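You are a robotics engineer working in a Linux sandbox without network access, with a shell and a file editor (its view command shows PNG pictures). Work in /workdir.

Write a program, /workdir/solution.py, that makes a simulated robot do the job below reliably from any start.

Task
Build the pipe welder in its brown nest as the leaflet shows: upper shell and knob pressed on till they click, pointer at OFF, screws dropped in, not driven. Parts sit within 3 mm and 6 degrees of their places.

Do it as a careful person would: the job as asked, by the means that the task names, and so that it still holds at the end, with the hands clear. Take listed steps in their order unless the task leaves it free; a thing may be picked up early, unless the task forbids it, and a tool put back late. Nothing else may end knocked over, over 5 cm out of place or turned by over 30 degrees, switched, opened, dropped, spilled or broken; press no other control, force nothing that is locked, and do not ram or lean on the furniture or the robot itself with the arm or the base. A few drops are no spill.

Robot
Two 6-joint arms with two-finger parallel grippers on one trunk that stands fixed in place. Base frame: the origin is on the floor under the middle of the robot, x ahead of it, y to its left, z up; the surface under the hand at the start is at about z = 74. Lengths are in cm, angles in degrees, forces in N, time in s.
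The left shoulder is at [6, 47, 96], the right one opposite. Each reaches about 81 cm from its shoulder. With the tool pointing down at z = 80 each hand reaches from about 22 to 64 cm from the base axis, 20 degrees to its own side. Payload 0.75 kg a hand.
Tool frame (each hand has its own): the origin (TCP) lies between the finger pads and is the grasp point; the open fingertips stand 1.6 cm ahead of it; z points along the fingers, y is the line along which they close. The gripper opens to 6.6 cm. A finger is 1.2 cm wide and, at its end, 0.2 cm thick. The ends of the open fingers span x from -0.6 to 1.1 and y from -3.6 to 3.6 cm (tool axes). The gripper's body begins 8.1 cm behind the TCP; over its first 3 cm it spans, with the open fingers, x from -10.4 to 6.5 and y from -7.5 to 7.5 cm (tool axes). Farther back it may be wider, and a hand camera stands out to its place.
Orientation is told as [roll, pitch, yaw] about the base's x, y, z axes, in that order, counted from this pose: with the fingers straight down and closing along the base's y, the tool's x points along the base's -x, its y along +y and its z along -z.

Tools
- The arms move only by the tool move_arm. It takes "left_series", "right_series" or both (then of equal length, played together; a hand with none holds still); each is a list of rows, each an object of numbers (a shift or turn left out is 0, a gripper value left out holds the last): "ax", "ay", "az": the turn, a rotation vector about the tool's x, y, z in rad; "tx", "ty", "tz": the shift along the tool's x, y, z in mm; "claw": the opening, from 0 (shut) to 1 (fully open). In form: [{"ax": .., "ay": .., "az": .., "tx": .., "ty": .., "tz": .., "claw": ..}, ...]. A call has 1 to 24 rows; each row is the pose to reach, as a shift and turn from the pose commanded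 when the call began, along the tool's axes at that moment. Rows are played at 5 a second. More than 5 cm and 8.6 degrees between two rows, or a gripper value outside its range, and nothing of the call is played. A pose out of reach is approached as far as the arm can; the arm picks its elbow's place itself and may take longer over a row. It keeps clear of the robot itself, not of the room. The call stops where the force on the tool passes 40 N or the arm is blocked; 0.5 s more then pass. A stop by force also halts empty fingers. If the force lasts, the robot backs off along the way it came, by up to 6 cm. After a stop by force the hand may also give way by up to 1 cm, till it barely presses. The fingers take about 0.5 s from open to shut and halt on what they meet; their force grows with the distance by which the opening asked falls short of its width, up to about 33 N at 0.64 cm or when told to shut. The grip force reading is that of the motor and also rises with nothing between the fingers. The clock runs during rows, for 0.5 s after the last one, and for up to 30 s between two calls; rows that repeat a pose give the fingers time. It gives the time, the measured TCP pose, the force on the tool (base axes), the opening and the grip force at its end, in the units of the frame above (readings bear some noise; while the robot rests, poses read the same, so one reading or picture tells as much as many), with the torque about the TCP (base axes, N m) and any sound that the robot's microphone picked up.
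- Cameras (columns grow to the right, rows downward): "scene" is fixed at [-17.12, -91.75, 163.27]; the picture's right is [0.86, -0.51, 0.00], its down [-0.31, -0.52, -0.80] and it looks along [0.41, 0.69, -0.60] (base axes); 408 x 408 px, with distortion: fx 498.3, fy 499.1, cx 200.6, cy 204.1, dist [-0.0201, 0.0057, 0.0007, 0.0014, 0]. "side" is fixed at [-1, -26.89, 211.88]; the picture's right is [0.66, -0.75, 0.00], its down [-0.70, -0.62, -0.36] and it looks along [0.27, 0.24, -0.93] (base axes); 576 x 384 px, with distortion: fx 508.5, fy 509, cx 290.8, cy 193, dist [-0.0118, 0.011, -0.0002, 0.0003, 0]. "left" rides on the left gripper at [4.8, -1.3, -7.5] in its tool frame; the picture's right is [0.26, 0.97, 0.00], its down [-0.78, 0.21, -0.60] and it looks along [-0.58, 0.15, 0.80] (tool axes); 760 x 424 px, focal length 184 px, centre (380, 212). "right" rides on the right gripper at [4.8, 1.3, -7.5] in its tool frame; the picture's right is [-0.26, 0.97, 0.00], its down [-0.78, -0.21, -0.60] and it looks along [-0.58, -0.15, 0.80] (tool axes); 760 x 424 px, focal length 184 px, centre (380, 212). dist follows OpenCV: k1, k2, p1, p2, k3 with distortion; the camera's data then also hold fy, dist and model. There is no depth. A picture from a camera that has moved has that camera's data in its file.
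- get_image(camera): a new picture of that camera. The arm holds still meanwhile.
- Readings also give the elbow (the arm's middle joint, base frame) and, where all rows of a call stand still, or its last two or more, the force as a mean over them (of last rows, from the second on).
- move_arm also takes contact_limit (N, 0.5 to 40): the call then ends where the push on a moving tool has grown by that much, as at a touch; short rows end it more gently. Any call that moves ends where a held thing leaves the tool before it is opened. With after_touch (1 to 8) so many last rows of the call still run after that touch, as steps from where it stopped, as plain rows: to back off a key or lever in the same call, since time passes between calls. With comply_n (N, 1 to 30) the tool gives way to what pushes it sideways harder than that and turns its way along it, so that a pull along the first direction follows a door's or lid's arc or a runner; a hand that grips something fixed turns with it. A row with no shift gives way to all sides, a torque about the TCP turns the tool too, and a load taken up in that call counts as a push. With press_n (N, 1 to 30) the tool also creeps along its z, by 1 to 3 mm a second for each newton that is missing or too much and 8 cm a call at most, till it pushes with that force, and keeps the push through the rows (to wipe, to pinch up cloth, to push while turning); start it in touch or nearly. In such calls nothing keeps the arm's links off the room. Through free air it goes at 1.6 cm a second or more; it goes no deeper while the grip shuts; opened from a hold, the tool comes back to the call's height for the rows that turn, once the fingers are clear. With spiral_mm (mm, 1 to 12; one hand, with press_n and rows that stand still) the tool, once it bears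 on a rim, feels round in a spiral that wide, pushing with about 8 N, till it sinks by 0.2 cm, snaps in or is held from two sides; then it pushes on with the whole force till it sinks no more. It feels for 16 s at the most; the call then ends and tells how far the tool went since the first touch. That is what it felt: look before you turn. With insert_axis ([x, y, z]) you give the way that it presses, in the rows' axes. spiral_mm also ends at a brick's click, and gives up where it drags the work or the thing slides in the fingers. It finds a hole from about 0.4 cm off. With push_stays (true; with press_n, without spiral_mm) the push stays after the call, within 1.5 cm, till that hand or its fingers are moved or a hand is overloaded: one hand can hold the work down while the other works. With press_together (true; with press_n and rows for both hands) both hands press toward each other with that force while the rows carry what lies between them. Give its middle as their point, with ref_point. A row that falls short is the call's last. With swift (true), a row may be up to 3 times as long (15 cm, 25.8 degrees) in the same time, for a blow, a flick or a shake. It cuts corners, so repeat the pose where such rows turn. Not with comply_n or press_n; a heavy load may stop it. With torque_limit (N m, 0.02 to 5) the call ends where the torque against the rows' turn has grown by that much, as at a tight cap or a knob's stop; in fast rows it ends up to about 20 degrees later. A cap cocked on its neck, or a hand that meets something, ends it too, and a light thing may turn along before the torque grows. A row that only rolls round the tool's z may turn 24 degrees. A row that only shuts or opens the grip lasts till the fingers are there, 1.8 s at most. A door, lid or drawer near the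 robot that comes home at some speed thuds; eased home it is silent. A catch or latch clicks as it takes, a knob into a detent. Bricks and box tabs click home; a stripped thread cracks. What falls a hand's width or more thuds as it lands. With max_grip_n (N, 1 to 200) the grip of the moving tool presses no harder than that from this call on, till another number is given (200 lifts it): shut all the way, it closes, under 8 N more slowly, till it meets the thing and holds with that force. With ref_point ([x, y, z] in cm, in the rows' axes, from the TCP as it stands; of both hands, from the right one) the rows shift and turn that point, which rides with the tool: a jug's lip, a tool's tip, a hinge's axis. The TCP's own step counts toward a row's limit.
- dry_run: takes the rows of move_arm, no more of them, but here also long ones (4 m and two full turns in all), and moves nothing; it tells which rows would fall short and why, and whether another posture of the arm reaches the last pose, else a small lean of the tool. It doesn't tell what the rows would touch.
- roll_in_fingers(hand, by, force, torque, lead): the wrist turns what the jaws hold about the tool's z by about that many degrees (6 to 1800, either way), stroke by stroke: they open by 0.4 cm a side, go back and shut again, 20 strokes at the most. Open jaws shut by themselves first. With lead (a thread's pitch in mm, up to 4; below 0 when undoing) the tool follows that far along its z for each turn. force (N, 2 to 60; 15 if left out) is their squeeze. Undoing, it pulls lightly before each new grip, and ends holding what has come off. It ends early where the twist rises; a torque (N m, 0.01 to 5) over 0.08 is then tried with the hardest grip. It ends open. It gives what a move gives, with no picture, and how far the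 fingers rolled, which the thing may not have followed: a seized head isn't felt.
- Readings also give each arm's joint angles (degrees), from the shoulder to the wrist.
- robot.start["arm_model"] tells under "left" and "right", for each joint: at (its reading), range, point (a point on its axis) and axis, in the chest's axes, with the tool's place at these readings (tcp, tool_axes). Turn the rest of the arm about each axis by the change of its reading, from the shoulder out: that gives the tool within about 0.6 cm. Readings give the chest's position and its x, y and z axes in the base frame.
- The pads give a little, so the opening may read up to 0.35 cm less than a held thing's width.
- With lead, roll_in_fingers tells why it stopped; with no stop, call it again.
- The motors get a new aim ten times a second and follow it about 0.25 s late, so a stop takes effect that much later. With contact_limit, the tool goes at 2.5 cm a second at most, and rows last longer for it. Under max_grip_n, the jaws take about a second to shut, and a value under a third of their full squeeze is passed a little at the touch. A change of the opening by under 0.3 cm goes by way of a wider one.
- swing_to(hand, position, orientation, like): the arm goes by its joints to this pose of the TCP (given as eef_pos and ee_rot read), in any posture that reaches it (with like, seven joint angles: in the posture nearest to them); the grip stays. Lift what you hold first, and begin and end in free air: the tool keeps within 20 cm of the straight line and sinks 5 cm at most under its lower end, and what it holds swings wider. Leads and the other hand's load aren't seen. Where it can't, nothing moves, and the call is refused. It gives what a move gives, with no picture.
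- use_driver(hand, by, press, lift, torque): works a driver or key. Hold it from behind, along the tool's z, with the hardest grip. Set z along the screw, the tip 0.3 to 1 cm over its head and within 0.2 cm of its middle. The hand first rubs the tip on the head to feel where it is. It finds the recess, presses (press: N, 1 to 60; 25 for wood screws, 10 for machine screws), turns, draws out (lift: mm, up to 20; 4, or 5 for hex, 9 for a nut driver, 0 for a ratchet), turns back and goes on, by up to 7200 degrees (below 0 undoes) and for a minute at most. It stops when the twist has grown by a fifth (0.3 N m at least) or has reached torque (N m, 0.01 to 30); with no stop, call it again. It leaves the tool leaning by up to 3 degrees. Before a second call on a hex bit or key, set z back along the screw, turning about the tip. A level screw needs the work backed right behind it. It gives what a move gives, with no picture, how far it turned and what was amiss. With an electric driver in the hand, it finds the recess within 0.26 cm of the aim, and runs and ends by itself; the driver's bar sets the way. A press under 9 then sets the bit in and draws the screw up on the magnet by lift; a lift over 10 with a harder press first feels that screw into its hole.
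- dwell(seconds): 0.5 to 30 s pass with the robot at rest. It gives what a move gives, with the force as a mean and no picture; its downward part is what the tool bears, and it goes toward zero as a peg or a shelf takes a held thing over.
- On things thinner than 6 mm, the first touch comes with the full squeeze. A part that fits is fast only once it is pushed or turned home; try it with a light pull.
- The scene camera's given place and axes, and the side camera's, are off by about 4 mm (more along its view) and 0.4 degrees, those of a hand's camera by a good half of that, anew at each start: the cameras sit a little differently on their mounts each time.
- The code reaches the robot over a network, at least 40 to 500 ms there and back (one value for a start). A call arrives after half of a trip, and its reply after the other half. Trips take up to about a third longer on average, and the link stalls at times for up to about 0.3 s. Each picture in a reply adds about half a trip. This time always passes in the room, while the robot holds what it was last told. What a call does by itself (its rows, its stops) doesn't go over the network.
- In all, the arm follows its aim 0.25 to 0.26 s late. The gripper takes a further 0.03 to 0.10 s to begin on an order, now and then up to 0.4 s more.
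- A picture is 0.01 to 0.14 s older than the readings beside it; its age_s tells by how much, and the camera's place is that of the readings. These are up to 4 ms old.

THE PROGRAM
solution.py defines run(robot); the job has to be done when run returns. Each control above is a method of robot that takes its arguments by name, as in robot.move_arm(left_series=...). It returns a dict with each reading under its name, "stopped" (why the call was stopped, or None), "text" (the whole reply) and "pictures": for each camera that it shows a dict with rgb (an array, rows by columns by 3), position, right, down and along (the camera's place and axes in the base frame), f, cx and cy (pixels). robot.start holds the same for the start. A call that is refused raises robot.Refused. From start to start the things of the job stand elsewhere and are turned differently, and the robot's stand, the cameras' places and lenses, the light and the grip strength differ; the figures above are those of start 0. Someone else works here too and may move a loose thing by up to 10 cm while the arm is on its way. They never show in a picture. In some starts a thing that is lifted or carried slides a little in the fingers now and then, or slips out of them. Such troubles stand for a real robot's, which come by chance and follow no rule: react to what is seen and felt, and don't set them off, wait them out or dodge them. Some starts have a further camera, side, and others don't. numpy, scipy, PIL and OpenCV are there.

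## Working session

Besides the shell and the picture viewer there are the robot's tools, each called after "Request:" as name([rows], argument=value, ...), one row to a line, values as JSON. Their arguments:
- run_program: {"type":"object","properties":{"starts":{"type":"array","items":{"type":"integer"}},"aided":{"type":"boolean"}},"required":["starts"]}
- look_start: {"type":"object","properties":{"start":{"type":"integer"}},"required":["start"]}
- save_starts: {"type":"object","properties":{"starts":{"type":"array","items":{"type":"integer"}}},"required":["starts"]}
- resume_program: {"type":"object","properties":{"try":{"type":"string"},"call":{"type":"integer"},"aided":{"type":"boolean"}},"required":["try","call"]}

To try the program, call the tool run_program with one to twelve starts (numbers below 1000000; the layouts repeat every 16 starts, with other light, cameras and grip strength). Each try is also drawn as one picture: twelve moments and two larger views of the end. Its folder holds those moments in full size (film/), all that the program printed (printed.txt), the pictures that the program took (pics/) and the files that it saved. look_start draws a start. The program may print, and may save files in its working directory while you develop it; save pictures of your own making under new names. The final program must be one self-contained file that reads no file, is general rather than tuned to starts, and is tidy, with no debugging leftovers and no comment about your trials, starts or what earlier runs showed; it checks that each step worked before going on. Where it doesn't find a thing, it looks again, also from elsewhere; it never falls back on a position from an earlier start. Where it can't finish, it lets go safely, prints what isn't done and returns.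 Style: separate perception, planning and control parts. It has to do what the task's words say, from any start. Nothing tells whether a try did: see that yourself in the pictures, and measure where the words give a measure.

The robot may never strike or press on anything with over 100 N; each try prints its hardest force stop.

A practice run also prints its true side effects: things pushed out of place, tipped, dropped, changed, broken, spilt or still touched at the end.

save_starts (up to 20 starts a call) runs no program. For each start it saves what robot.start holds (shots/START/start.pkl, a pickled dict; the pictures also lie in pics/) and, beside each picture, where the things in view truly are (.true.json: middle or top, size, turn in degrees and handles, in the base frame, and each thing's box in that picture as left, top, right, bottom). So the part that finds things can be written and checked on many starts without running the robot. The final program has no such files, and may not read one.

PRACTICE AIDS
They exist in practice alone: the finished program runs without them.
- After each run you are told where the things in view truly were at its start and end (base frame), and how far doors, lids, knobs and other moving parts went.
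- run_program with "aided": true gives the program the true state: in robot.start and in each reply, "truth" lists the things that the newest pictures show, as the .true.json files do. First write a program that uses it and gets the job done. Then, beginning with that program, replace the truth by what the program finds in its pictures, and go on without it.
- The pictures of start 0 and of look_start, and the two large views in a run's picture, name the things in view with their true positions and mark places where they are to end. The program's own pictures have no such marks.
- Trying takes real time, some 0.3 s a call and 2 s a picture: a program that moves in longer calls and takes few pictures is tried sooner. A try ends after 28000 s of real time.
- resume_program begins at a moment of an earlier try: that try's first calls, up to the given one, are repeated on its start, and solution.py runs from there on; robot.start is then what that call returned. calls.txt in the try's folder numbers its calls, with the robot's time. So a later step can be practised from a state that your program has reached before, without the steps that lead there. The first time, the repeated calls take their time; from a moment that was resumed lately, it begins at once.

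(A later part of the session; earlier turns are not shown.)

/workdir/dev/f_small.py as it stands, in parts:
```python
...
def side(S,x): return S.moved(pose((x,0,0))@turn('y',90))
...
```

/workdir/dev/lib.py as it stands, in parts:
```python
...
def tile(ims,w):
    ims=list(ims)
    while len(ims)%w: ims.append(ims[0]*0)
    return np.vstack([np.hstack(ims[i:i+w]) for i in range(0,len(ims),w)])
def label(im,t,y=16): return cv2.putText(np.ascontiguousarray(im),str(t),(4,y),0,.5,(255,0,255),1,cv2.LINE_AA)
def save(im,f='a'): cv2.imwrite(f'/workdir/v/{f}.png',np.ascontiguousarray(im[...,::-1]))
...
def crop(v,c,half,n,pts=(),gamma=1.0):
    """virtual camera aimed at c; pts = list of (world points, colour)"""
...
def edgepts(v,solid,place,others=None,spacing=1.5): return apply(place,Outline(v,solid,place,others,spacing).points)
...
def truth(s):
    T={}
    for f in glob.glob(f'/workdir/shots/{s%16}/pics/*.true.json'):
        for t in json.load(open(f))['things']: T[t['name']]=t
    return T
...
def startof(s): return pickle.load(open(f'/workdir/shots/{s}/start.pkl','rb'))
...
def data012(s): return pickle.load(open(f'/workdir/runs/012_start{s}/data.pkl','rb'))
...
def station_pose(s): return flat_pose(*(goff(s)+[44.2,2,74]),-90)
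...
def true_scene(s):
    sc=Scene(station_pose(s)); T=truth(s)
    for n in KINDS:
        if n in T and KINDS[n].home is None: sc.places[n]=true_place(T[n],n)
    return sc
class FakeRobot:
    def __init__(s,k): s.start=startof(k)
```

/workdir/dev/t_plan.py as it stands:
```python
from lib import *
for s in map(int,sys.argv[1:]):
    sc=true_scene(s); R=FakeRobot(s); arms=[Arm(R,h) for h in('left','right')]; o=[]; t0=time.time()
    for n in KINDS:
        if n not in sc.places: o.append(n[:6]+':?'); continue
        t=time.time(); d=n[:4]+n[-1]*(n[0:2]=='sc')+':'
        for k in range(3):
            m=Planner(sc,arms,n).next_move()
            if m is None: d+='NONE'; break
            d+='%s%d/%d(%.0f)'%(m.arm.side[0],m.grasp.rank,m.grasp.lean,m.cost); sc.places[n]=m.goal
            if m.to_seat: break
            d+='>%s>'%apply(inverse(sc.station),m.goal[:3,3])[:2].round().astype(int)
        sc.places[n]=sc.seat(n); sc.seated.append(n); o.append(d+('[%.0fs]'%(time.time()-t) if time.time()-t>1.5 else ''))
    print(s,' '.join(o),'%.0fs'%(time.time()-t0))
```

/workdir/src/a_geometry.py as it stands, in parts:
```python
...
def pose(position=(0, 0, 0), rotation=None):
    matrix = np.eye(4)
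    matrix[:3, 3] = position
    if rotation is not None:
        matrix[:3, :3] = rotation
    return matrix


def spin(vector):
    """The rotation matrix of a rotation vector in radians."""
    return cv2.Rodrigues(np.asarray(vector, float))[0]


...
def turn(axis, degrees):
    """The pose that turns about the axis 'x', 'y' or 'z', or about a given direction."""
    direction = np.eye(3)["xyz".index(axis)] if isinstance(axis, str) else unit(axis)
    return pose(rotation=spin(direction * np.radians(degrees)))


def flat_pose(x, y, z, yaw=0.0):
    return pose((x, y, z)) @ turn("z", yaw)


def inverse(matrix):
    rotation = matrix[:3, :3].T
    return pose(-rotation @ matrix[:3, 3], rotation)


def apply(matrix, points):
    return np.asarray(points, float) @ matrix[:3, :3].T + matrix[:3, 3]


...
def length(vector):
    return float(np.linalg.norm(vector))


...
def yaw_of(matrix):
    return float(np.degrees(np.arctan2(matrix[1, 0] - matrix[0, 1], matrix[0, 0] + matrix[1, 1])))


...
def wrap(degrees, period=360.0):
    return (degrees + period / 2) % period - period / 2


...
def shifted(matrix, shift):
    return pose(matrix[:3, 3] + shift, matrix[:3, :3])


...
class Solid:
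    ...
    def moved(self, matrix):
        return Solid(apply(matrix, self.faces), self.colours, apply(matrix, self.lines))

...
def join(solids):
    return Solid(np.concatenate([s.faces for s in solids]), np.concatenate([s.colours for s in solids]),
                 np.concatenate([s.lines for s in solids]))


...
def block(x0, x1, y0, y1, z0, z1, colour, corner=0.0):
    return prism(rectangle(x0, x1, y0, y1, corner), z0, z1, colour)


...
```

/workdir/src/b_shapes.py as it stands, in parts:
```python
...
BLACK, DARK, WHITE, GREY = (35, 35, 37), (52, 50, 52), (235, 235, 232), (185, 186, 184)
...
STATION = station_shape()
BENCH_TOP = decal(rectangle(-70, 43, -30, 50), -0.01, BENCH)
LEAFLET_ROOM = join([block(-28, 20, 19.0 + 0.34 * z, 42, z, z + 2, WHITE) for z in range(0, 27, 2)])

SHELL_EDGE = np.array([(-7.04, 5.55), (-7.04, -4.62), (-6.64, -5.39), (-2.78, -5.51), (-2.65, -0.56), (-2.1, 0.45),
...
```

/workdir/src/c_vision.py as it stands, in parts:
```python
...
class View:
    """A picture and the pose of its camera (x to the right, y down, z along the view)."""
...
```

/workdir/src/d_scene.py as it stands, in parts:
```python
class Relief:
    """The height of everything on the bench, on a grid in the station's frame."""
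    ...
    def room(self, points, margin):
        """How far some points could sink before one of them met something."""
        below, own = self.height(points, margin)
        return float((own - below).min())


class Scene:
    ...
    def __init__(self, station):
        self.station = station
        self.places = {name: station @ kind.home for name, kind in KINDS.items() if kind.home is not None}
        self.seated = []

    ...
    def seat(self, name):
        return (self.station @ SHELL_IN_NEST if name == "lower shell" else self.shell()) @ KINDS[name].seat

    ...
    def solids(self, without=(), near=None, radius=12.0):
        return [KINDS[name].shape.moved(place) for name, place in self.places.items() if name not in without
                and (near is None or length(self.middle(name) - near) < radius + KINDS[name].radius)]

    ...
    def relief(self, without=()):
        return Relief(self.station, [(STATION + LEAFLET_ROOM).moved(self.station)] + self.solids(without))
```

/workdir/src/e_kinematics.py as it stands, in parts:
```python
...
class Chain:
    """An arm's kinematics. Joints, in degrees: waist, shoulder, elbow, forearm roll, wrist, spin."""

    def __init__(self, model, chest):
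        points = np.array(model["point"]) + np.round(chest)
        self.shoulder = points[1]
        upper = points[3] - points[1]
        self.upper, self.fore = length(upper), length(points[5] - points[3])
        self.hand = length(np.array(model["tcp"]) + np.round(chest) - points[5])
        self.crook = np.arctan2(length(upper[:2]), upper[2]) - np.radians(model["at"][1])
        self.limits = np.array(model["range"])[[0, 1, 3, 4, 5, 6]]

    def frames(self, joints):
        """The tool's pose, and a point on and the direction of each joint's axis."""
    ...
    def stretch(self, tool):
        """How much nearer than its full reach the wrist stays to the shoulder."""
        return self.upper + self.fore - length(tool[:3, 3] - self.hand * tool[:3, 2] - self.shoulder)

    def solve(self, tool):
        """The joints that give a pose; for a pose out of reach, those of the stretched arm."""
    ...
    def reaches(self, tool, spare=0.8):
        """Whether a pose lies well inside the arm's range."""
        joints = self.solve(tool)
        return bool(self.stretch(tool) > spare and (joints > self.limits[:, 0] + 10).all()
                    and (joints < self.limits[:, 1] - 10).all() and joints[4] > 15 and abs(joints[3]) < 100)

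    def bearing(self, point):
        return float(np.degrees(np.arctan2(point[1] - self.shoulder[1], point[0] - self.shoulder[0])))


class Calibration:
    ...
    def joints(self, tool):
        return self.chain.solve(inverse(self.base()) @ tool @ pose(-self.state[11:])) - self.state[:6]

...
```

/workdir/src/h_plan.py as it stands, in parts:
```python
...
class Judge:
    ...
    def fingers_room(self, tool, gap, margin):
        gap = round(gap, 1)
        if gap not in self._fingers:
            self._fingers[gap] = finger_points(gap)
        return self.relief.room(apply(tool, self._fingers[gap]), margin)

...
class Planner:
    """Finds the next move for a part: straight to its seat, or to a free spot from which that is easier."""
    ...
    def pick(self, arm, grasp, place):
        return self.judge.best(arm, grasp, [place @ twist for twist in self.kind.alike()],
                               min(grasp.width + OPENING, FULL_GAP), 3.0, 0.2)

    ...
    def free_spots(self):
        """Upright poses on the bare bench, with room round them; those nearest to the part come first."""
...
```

```bash
cd /workdir/dev && cat > t2.py <<'E'
from lib import *
ims=[]
for s in (1,3,8,12,4,6):
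    st=startof(s); v=View(st['pictures']['scene']); t=truth(s)['leaflet']; print(s,t,apply(inverse(station_pose(s)),t['centre']))
    ims.append(label(crop(v,t['centre'],34,420),s))
save(tile(ims,3))
D=data012(1); print(type(D),len(D)); print([type(x) for x in D])
E
python t2.py; sed -n 1,40p ../runs/012_start0/solution.py
```

```text
1 {'name': 'leaflet', 'centre': [72.6, -1.2, 87.3], 'size': [42.0, 19.3, 26.5], 'yaw': -89.0, 'tilt': 0, 'foot_top_z': [74.0, 100.5], 'box': [185, 226, 389, 399]} [-1.8 33.4 13.3]
3 {'name': 'leaflet', 'centre': [72.1, 8.5, 87.3], 'size': [42.0, 19.3, 26.5], 'yaw': -86.0, 'tilt': 0, 'foot_top_z': [74.0, 100.5], 'box': [127, 217, 363, 421]} [-1.5 32.9 13.3]
8 {'name': 'leaflet', 'centre': [69.6, -5.0, 87.3], 'size': [42.0, 19.3, 26.5], 'yaw': -80.0, 'tilt': 0, 'foot_top_z': [74.0, 100.5], 'box': [163, 223, 389, 410]} [-8.  30.4 13.3]
import sys; sys.path.insert(0,'/workdir/dev')
from lib import *
from base import Arm as A0
def run(robot):
    s=int(os.getcwd().split('start')[-1]); g=goff(s); rng=np.random.default_rng(s)
    A={h:A0(robot,h) for h in ('left','right')}; C={h:Chain(robot.start['arm_model'][h],robot.start['chest position']) for h in A}
    park={'left':flat_pose(28,45,100,-5)@DOWN,'right':flat_pose(28,-45,100,5)@DOWN}
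    for h in A: A[h].swing(park[h][:3,3],park[h][:3,:3])
    shots=[]
    def goto(h,T,claw):
        a=A[h]; c=C[h]; q0=c.solve(pose(a.p,a.R)); q1=c.solve(T); n=int(max(1,np.ceil(abs(q1-q0).max()/4.),np.ceil(length(T[:3,3]-a.p)/3),np.ceil(angle_between(T,pose(a.p,a.R))/6)))
        P=[c.forward(q0+(q1-q0)*k/n) for k in range(1,n+1)]; P=[(p[:3,3],p[:3,:3],claw) for p in P]; P+=P[-1:]*3
        for i in range(0,len(P),24): a.play(P[i:i+24])
        return q0,q1
    def shot(tag,h,T,claw):
        q0,q1=goto(h,T,claw); r=A[h].pic()
        shots.append((tag,h,r['pictures'][h],{k:v for k,v in A[h].last.items() if k not in('pictures','truth')},q0,q1))
    for h,pts in (('right',[(31,-29),(43,-29),(55,-29),(68,-29),(68,-7),(55,-5),(43,-4),(31,-4)]),('left',[(31,38),(45,38),(58,32),(58,12),(45,18),(31,16)])):
        c=C[h]
        for x,y in pts:
            P=g+[x,y,74.5]; az=c.bearing(P)
            for pitch in range(0,60,3):
                R=turn('z',az*.5)@DOWN; R=turn('z',az)@turn('y',-pitch)@turn('z',-az)@R
                T=shifted(R,P-apply(R,[4.8-25*np.sin(np.radians(8)),0,-7.5+25*np.cos(np.radians(8))]))
                if c.reaches(T,2): break
            shot('survey',h,T,1.)
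        k=0
        while k<10:
            P=g+[rng.uniform(34,52),rng.uniform(-25,5) if h=='right' else rng.uniform(-5,28),rng.uniform(84,88)]; az=c.bearing(P)
            T=pose(P)@turn('z',az)@turn('y',-rng.uniform(-12,30))@turn('x',rng.uniform(-12,12))@turn('z',rng.uniform(-120,120))@DOWN
            if c.reaches(T,1.5) and abs(c.solve(T)[5]-c.solve(pose(A[h].p,A[h].R))[5])<110: shot('cal',h,T,[0,.15,.3,.5,.75][k%5]); k+=1
        goto(h,park[h],1.)
    pickle.dump((robot.start['arm_model'],shots),open('data.pkl','wb'))Traceback (most recent call last):
  File "/workdir/dev/t2.py", line 4, in <module>
    st=startof(s); v=View(st['pictures']['scene']); t=truth(s)['leaflet']; print(s,t,apply(inverse(station_pose(s)),t['centre']))
                                                      ~~~~~~~~^^^^^^^^^^^
KeyError: 'leaflet'
```

View /workdir/v/a.png

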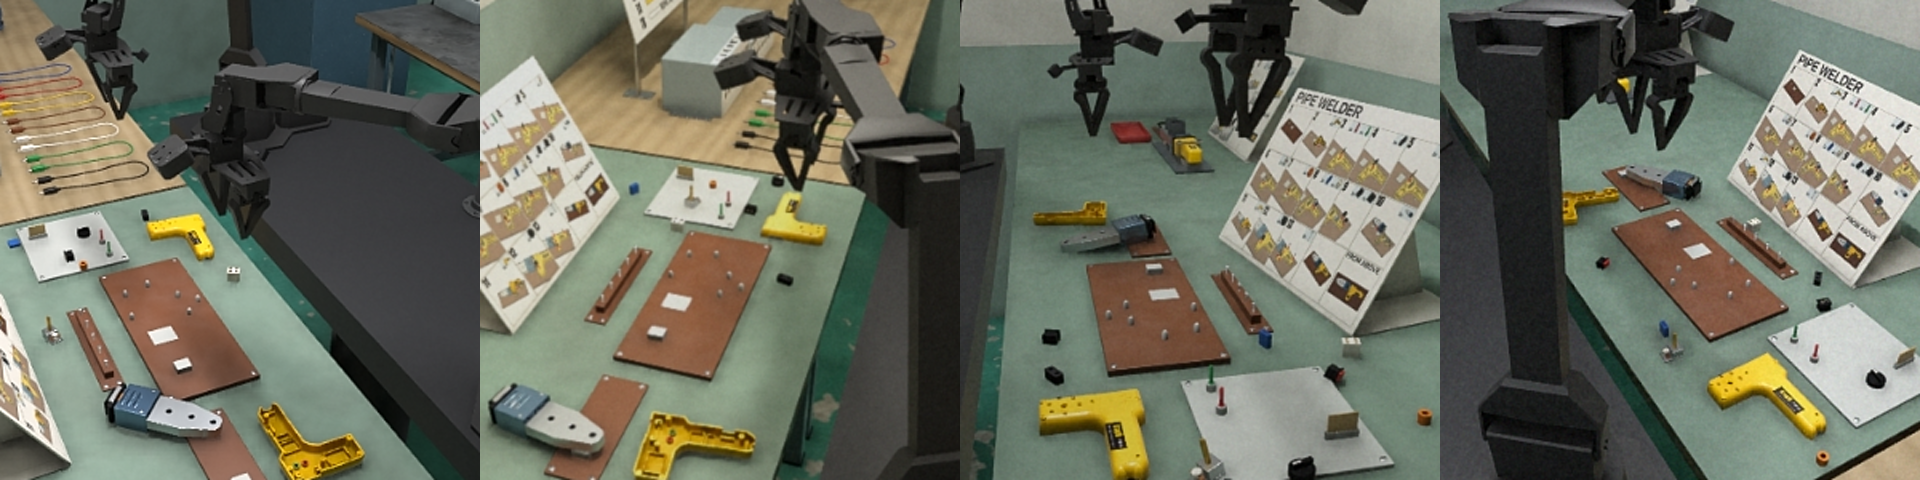

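```bash
cd /workdir && python - <<'E'
import re
p='src/b_shapes.py'; s=open(p).read()
s=s.replace('''LEAFLET_ROOM = join([block(-28, 20, 19.0 + 0.34 * z, 42, z, z + 2, WHITE) for z in range(0, 27, 2)])
''','''LEAFLET = block(-21, 21, 0, 29.7, -0.3, 0, WHITE).moved(turn("x", 63.5))
LEAFLET_ROOM = join([block(-21.7, 21.7, 0.48 * z - 0.7, 20, z, z + 1, WHITE) for z in range(28)])
''')
open(p,'w').write(s)
p='src/d_scene.py'; s=open(p).read()
s=s.replace('''        self.station = station
''','''        self.station = station
        self.leaflet = station @ flat_pose(-4, 19, 0)
''')
s=s.replace('''Relief(self.station, [(STATION + LEAFLET_ROOM).moved(self.station)] + self.solids(without))''','''Relief(self.station, [STATION.moved(self.station), LEAFLET_ROOM.moved(self.leaflet)]
                      + self.solids(without))''')
open(p,'w').write(s)
p='dev/lib.py'; s=open(p).read()
s=s.replace('''    return sc
class Fake''','''    if 'leaflet' in T: t=T['leaflet']; sc.leaflet=flat_pose(*t['centre'][:2],74,t['yaw'])@pose([0,-9.65,0])
    return sc
class Fake''')
open(p,'w').write(s)
E
cd dev && cat > t2.py <<'E'
from lib import *
ims=[]
print([(s,apply(inverse(station_pose(s)),true_scene(s).leaflet[:3,3])[:2].round(1).tolist(),round(yaw_of(true_scene(s).leaflet)+90)) for s in range(16)])
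for s in (1,3,8,4):
    st=startof(s); v=View(st['pictures']['scene']); sc=true_scene(s)
    ims.append(label(crop(v,apply(sc.leaflet,[0,5,8]),30,480,[(edgepts(v,LEAFLET,sc.leaflet,None,4),(255,0,0))]),s))
save(tile(ims,4))
E
python t2.py; python t_plan.py 0 1 3 4 8 12
```

```text
[(0, [-4.8, 20.9], 3), (1, [-1.6, 23.8], 1), (2, [-4.0, 19.0], 0), (3, [-0.8, 23.3], 4), (4, [-4.0, 19.0], 0), (5, [-1.7, 20.9], 7), (6, [0.1, 21.8], 1), (7, [-4.0, 19.0], 0), (8, [-6.3, 20.9], 10), (9, [-4.0, 19.0], 0), (10, [-4.0, 19.0], 0), (11, [-1.6, 23.8], -12), (12, [-4.0, 19.0], 0), (13, [-4.0, 19.0], 0), (14, [-4.5, 22.3], -7), (15, [-4.0, 19.0], 0)]
0 lowe:l0/0(29)>[ -4 -15]>r0/0(2)[3s] red :r0/8(6) gree:r0/16(17) lamp:r0/-16(14) mica:r0/24(20) dial:r0/16(39)>[  8 -13]>r0/0(5)[5s] shaf:r0/0(1) term:r0/8(7) blue:r0/0(11) rock:r0/0(2) main:NONE heat:l0/0(2) uppe:r0/0(3) poin:r0/0(3) scre1:l0/24(19) scre2:l0/32(26) scre3:l0/40(33) scre4:r0/40(34) scre5:r0/32(26) 14s
1 lowe:l0/0(29)>[-10 -15]>r0/0(2)[4s] red :r0/0(0) gree:r0/0(0) lamp:r0/0(1) mica:r0/0(1) dial:NONE shaf:r0/0(0) term:r0/0(1) blue:r0/0(11) rock:r0/-8(11) main:r0/0(1) heat:l0/8(7) uppe:r0/0(2) poin:r0/0(2) scre1:l0/24(19) scre2:l0/-24(26) scre3:r0/24(20) scre4:r0/16(13) scre5:r0/8(7) 10s
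3 lowe:l1/0(4) red :r0/-8(11) gree:r0/16(17) lamp:l0/0(1) mica:r0/0(29)>[ 12 -11]>l0/0(1)[6s] dial:r0/-8(12) shaf:l0/8(32) term:r0/-24(26) blue:r0/0(11) rock:r0/-24(22) main:r1/8(11) heat:l0/0(2) uppe:r0/8(7) poin:r0/8(7) scre1:l0/0(2) scre2:l0/8(7) scre3:l0/16(13) scre4:l0/24(19) scre5:l0/32(26) 13s
4 lowe:l0/0(28)>[ -8 -15]>r0/0(2)[3s] red :r0/0(0) gree:r0/0(0) lamp:r0/0(1) mica:r0/8(7) dial:r0/0(6) shaf:r0/0(0) term:r0/0(1) blue:r0/24(31) rock:NONE main:r0/0(3) heat:l0/16(13) uppe:r0/0(1) poin:r0/0(0) scre1:l0/32(26) scre2:l0/40(34) scre3:r0/32(27) scre4:r0/24(20) scre5:r0/24(19) 8s
8 lowe:l0/0(28)>[-20 -15]>r0/0(1) red :r0/0(0) gree:r0/0(0) lamp:r0/0(1) mica:r0/0(0) dial:r0/0(6) shaf:r0/0(1) term:r0/8(7) blue:r0/0(11) rock:r0/0(1) main:r0/0(1) heat:l0/0(27)>[-22 -11]>r0/0(1)[2s] uppe:r0/0(1) poin:r0/0(1) scre1:r0/16(13) scre2:r0/8(7) scre3:r0/0(2) scre4:r0/0(0) scre5:r0/0(0) 8s
12 lowe:l1/0(32)>[  2 -17]>r0/0(1)[3s] red :r0/0(0) gree:r0/0(0) lamp:r0/24(24) mica:r0/0(0) dial:r0/0(6) shaf:r0/0(0) term:NONE blue:r0/0(11) rock:r0/0(2) main:r1/0(5) heat:l0/0(34)>[-18 -11]>r0/8(7)[3s] uppe:r0/0(1) poin:r0/0(1) scre1:r0/40(33) scre2:r0/32(27) scre3:r0/24(20) scre4:r0/16(13) scre5:r0/-8(12) 12s
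```

View /workdir/v/a.png

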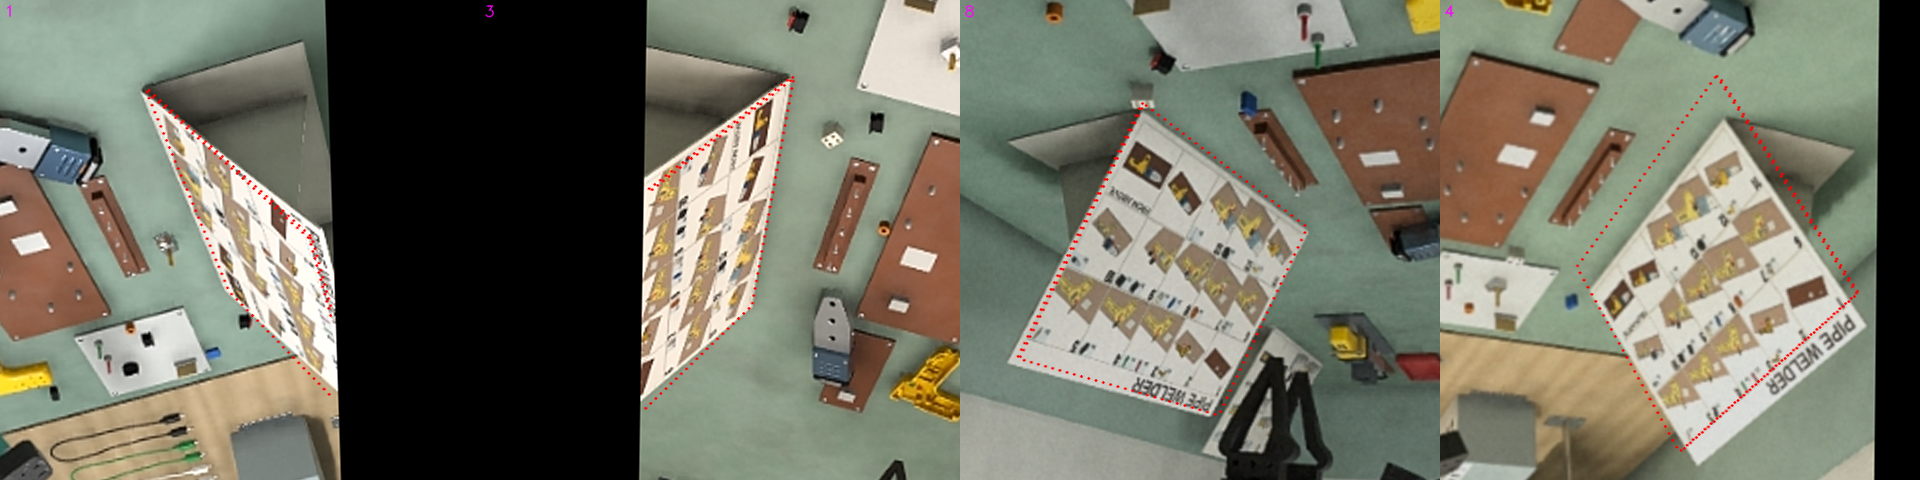

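```bash
cd /workdir/dev && cat > t2.py <<'E'
from lib import *
for s,n in ((0,'mains inlet'),(1,'dial thermostat'),(4,'rocker switch'),(12,'terminal block')):
    sc=true_scene(s); R=FakeRobot(s); arms=[Arm(R,h) for h in('left','right')]
    for m in KINDS:
        if m==n: break
        sc.places[m]=sc.seat(m); sc.seated.append(m)
    P=Planner(sc,arms,n); print(s,n,len(P.endings),[round(length(P.place[:2,3]-a.chain.shoulder[:2])) for a in arms],[round(wrap(yaw_of(P.place)-a.chain.bearing(P.place[:3,3]))) for a in arms])
    for a in arms:
      o=[]
      for g in P.grasps:
        t=P.place@g.hand; j=a.chain.solve(shifted(t,3*UP)); st=a.chain.stretch(shifted(t,3*UP))
        if a.chain.stretch(t)>-1.5: o.append('%d/%d:s%.1f,%.1f b%.1f f%.1f q%s'%(g.rank,g.lean,a.chain.stretch(t),st,P.judge.relief.room(apply(t,BODY_POINTS),.6),P.judge.fingers_room(t,g.width+.9,0),j[3:].round()))
      print(a.side,o[:8])
E
python t2.py
```

```text
0 mains inlet 35 [80, 65] [-142, 138]
left []
right ['0/16:s-0.7,-0.8 b3.8 f0.5 q[ 13.  82. -53.]', '0/24:s1.0,1.0 b3.8 f0.4 q[ 21.  68. -60.]', '0/32:s2.4,2.5 b4.6 f0.3 q[ 31.  58. -69.]', '0/40:s3.6,3.8 b3.5 f0.3 q[ 43.  53. -81.]', '0/46:s4.4,4.6 b2.3 f0.2 q[ 53.  51. -90.]', '0/52:s4.9,5.2 b1.1 f0.2 q[ 63.  51. -99.]', '0/-16:s-0.3,-0.4 b3.7 f0.5 q[ 13.  82. 127.]', '0/-24:s1.3,1.3 b4.5 f0.4 q[ 21.  66. 119.]']
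1 dial thermostat 16 [76, 65] [66, -18]
left ['0/52:s-1.4,-1.1 b-1.0 f0.6 q[-35.  44.  47.]']
right []
4 rocker switch 35 [105, 71] [-122, 177]
left []
right ['0/-32:s1.0,1.1 b2.7 f0.5 q[  -2.   47. -176.]', '0/-38:s2.7,2.9 b1.2 f0.5 q[  -4.   33. -174.]', '0/32:s0.4,0.5 b5.8 f0.5 q[-2. 51.  4.]', '0/40:s2.8,2.9 b4.3 f0.5 q[-4. 31.  6.]', '0/46:s4.3,4.5 b3.1 f0.4 q[-8. 19. 10.]', '0/52:s5.6,5.9 b1.9 f0.4 q[-21.   8.  23.]']
12 terminal block 34 [74, 70] [-44, -126]
left []
right ['0/-32:s-0.4,-0.3 b2.5 f0.6 q[ -23.   67. -133.]', '0/-38:s0.9,1.0 b1.0 f-1.0 q[ -32.   53. -123.]', '0/32:s-0.8,-0.8 b5.0 f0.8 q[-22.  67.  46.]', '0/40:s0.9,1.0 b3.5 f0.6 q[-34.  52.  58.]', '0/46:s2.0,2.2 b2.3 f0.2 q[-45.  45.  70.]', '0/52:s2.8,3.1 b1.1 f-0.0 q[-58.  41.  82.]']
```

```bash
cd /workdir/dev && cat > t2.py <<'E'
from lib import *
for s,n in ((0,'mains inlet'),(4,'rocker switch'),(12,'terminal block')):
    sc=true_scene(s); R=FakeRobot(s); arms=[Arm(R,h) for h in('left','right')]
    for m in KINDS:
        if m==n: break
        sc.places[m]=sc.seat(m); sc.seated.append(m)
    P=Planner(sc,arms,n); a=arms[1]
    print([(g.rank,g.lean,P.pick(a,g,P.place)[0]) for g in P.grasps if P.pick(a,g,P.place)[0] is not None]); print(len(P.free_spots()),a.chain.limits.tolist())
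    print([(x.side[0],g.rank,g.lean,round(c)) for (x,g),(c,_) in P.endings.items()])
E
python t2.py
```

```text
[]
2419 [[-175.0, 175.0], [-104.0, 70.0], [2.0, 178.0], [-175.0, 175.0], [-105.0, 126.0], [-175.0, 175.0]]
[('r', 0, 0, 1), ('r', 0, 8, 7), ('r', 0, -8, 6), ('r', 0, 16, 12), ('r', 0, -16, 11), ('r', 0, -24, 16), ('r', 0, -32, 20), ('r', 0, -38, 24), ('r', 0, 0, 0), ('r', 0, 8, 5), ('r', 0, -8, 5), ('r', 0, 16, 10), ('r', 0, 24, 15), ('r', 0, 32, 20), ('r', 0, 40, 25), ('r', 0, 46, 29), ('r', 0, 52, 33), ('r', 1, 0, 4), ('r', 1, 8, 9), ('r', 1, -8, 9), ('r', 1, 16, 14), ('r', 1, -16, 14), ('r', 1, -24, 18), ('r', 1, -32, 23), ('r', 1, -38, 27), ('r', 1, 0, 3), ('r', 1, 8, 8), ('r', 1, -8, 8), ('r', 1, 16, 13), ('r', 1, -16, 13), ('r', 1, 24, 18), ('r', 1, 32, 23), ('r', 1, 40, 28), ('r', 1, 46, 32), ('r', 1, 52, 35)]
[]
2426 [[-175.0, 175.0], [-104.0, 70.0], [2.0, 178.0], [-175.0, 175.0], [-105.0, 126.0], [-175.0, 175.0]]
[('r', 0, 0, 0), ('r', 0, 8, 5), ('r', 0, -8, 5), ('r', 0, 16, 10), ('r', 0, 24, 15), ('r', 0, 32, 24), ('r', 0, 40, 29), ('r', 0, 46, 33), ('r', 0, 52, 43), ('r', 0, 0, 2), ('r', 0, 8, 7), ('r', 0, -8, 6), ('r', 0, 16, 12), ('r', 0, -16, 11), ('r', 0, -24, 16), ('r', 0, -32, 24), ('r', 0, -38, 28), ('r', 1, 0, 4), ('r', 1, 8, 9), ('r', 1, -8, 9), ('r', 1, 16, 14), ('r', 1, -16, 14), ('r', 1, -24, 18), ('r', 1, -32, 23), ('r', 1, -38, 27), ('r', 1, 0, 4), ('r', 1, 8, 8), ('r', 1, -8, 8), ('r', 1, 16, 13), ('r', 1, -16, 13), ('r', 1, 24, 18), ('r', 1, 32, 23), ('r', 1, 40, 28), ('r', 1, 46, 32), ('r', 1, 52, 35)]
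[]
2136 [[-175.0, 175.0], [-104.0, 70.0], [2.0, 178.0], [-175.0, 175.0], [-105.0, 126.0], [-175.0, 175.0]]
[('r', 0, 0, 0), ('r', 0, 8, 5), ('r', 0, -8, 5), ('r', 0, 16, 10), ('r', 0, -16, 10), ('r', 0, 24, 15), ('r', 0, -24, 16), ('r', 0, 32, 20), ('r', 0, -32, 24), ('r', 0, 40, 25), ('r', 0, -38, 34), ('r', 0, 46, 54), ('r', 0, 0, 0), ('r', 0, 8, 5), ('r', 0, -8, 5), ('r', 0, 16, 10), ('r', 0, -16, 10), ('r', 0, 24, 15), ('r', 0, -24, 16), ('r', 0, 32, 20), ('r', 0, -32, 24), ('r', 0, 40, 25), ('r', 0, -38, 34), ('r', 0, 46, 54), ('r', 1, 0, 4), ('r', 1, 8, 8), ('r', 1, -8, 8), ('r', 1, 16, 13), ('r', 1, -16, 13), ('r', 1, 0, 4), ('r', 1, 8, 8), ('r', 1, -8, 8), ('r', 1, 16, 13), ('r', 1, -16, 13)]
```

```bash
cd /workdir && python - <<'E'
p='src/e_kinematics.py'; s=open(p).read()
s=s.replace('''        joints = self.solve(tool)
        return bool(self.stretch(tool) > spare and (joints > self.limits[:, 0] + 10).all()
                    and (joints < self.limits[:, 1] - 10).all() and joints[4] > 15 and abs(joints[3]) < 100)
''','''        joints = self.solve(tool)
        inside = (joints > self.limits[:, 0] + self.MARGINS).all() and (joints < self.limits[:, 1] - self.MARGINS).all()
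        return bool(inside and self.stretch(tool) > spare and joints[4] > 15 and abs(joints[3]) < 100)
''')
s=s.replace('''forearm roll, wrist, spin."""

''','''forearm roll, wrist, spin."""

    MARGINS = np.array([5, 1.5, 5, 10, 4, 8])

''')
open(p,'w').write(s)
E
cd dev; sed -i 's/j\[3:\].round()/j[1:].round()/' t2.py; python t2.py | cut -c1-300 | grep -v "^\[('r"; python t_plan.py 0 1 4 12 2 5 9 15
```

```text
[(0, 32, np.float64(7.110817386712553)), (0, 40, np.float64(8.830238502090605)), (0, 46, np.float64(10.126079780272983)), (0, 52, np.float64(11.419945172407232)), (0, -32, np.float64(7.475382025615006)), (0, -38, np.float64(8.58675702691753)), (1, -24, np.float64(8.506050390538586)), (1, 24, np.floa
2419 [[-175.0, 175.0], [-104.0, 70.0], [2.0, 178.0], [-175.0, 175.0], [-105.0, 126.0], [-175.0, 175.0]]
[(0, 40, np.float64(8.068005420870435)), (0, 46, np.float64(14.95762065835109))]
2426 [[-175.0, 175.0], [-104.0, 70.0], [2.0, 178.0], [-175.0, 175.0], [-105.0, 126.0], [-175.0, 175.0]]
[]
2136 [[-175.0, 175.0], [-104.0, 70.0], [2.0, 178.0], [-175.0, 175.0], [-105.0, 126.0], [-175.0, 175.0]]
0 lowe:l0/-32(28) red :r0/8(6) gree:r0/8(13) lamp:r0/-8(10) mica:r0/16(17) dial:r0/0(11) shaf:r0/0(1) term:r0/8(7) blue:r0/0(11) rock:r0/0(2) main:r1/-24(27) heat:l0/0(2) uppe:r0/0(3) poin:r0/0(3) scre1:l0/24(19) scre2:l0/24(20) scre3:l0/32(26) scre4:r0/32(26) scre5:r0/24(20) 6s
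1 lowe:l0/0(29)>[-12 -17]>r0/0(2)[4s] red :r0/0(0) gree:r0/0(0) lamp:r0/0(1) mica:r0/0(1) dial:NONE shaf:r0/0(0) term:r0/0(1) blue:r0/0(11) rock:r0/8(7) main:r0/0(1) heat:l0/0(4) uppe:r0/0(2) poin:r0/0(2) scre1:l0/24(19) scre2:l0/24(19) scre3:r0/16(16) scre4:r0/8(12) scre5:r0/8(7) 10s
4 lowe:l0/0(28)>[-10 -15]>r0/0(2)[4s] red :r0/0(0) gree:r0/0(0) lamp:r0/0(1) mica:r0/0(3) dial:r0/0(6) shaf:r0/0(0) term:r0/0(1) blue:r0/-16(25) rock:r0/40(45)>[16 11]>r0/0(1) main:r0/0(3) heat:l0/16(13) uppe:r0/0(1) poin:r0/0(0) scre1:l0/32(26) scre2:l0/32(28) scre3:r0/24(26) scre4:r0/24(20) scre5:r0/16(13) 11s
12 lowe:l1/0(32)>[  2 -17]>r0/0(1)[4s] red :r0/0(0) gree:r0/0(0) lamp:r0/24(24) mica:r0/0(0) dial:r0/0(6) shaf:r0/0(0) term:NONE blue:r0/0(11) rock:r0/0(2) main:r1/0(5) heat:l0/-24(25) uppe:r0/0(1) poin:r0/0(1) scre1:r0/32(26) scre2:r0/24(22) scre3:r0/16(19) scre4:r0/16(13) scre5:r0/8(8) 9s
2 lowe:l1/-16(25) red :r0/0(0) gree:r0/0(0) lamp:r0/0(3) mica:r0/0(1) dial:r0/0(5) shaf:r0/0(0) term:r1/24(39)>[16 11]>r0/0(0)[2s] blue:r0/-16(26) rock:r0/0(2) main:r1/16(17) heat:l0/0(5) uppe:r0/0(1) poin:r0/0(1) scre1:l0/24(19) scre2:l0/24(19) scre3:r0/16(16) scre4:r0/8(12) scre5:r0/8(7) 8s
5 lowe:l0/0(29)>[-10 -15]>r0/0(2)[3s] red :r0/0(0) gree:r0/0(0) lamp:r0/0(1) mica:r0/0(3) dial:r0/0(5) shaf:r0/0(0) term:r0/0(0) blue:r0/0(11) rock:r0/0(1) main:r0/0(1) heat:l0/16(14) uppe:r0/0(1) poin:r0/0(2) scre1:l0/32(26) scre2:l0/32(28) scre3:r0/24(26) scre4:r0/24(20) scre5:r0/16(13) 9s
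9 lowe:l0/0(28)>[-18 -15]>r0/0(2)[4s] red :r0/0(0) gree:r0/0(0) lamp:r0/0(1) mica:r0/0(1) dial:r0/0(5) shaf:r0/0(0) term:r0/0(1) blue:r0/0(11) rock:r0/0(2) main:r0/0(2) heat:l0/8(7) uppe:r0/0(2) poin:r0/0(2) scre1:r0/8(13) scre2:r0/8(7) scre3:r0/0(1) scre4:r0/0(0) scre5:r0/0(0) 10s
15 lowe:l1/-8(16) red :r0/8(6) gree:r0/8(13) lamp:r0/16(14) mica:r0/16(17) dial:r0/-8(14) shaf:r0/0(2) term:r0/24(20) blue:r0/0(11) rock:r0/0(1) main:r0/0(1) heat:l0/0(2) uppe:r0/0(2) poin:r0/0(2) scre1:l0/24(19) scre2:l0/24(20) scre3:l0/32(26) scre4:r0/32(26) scre5:r0/24(20) 6s
```

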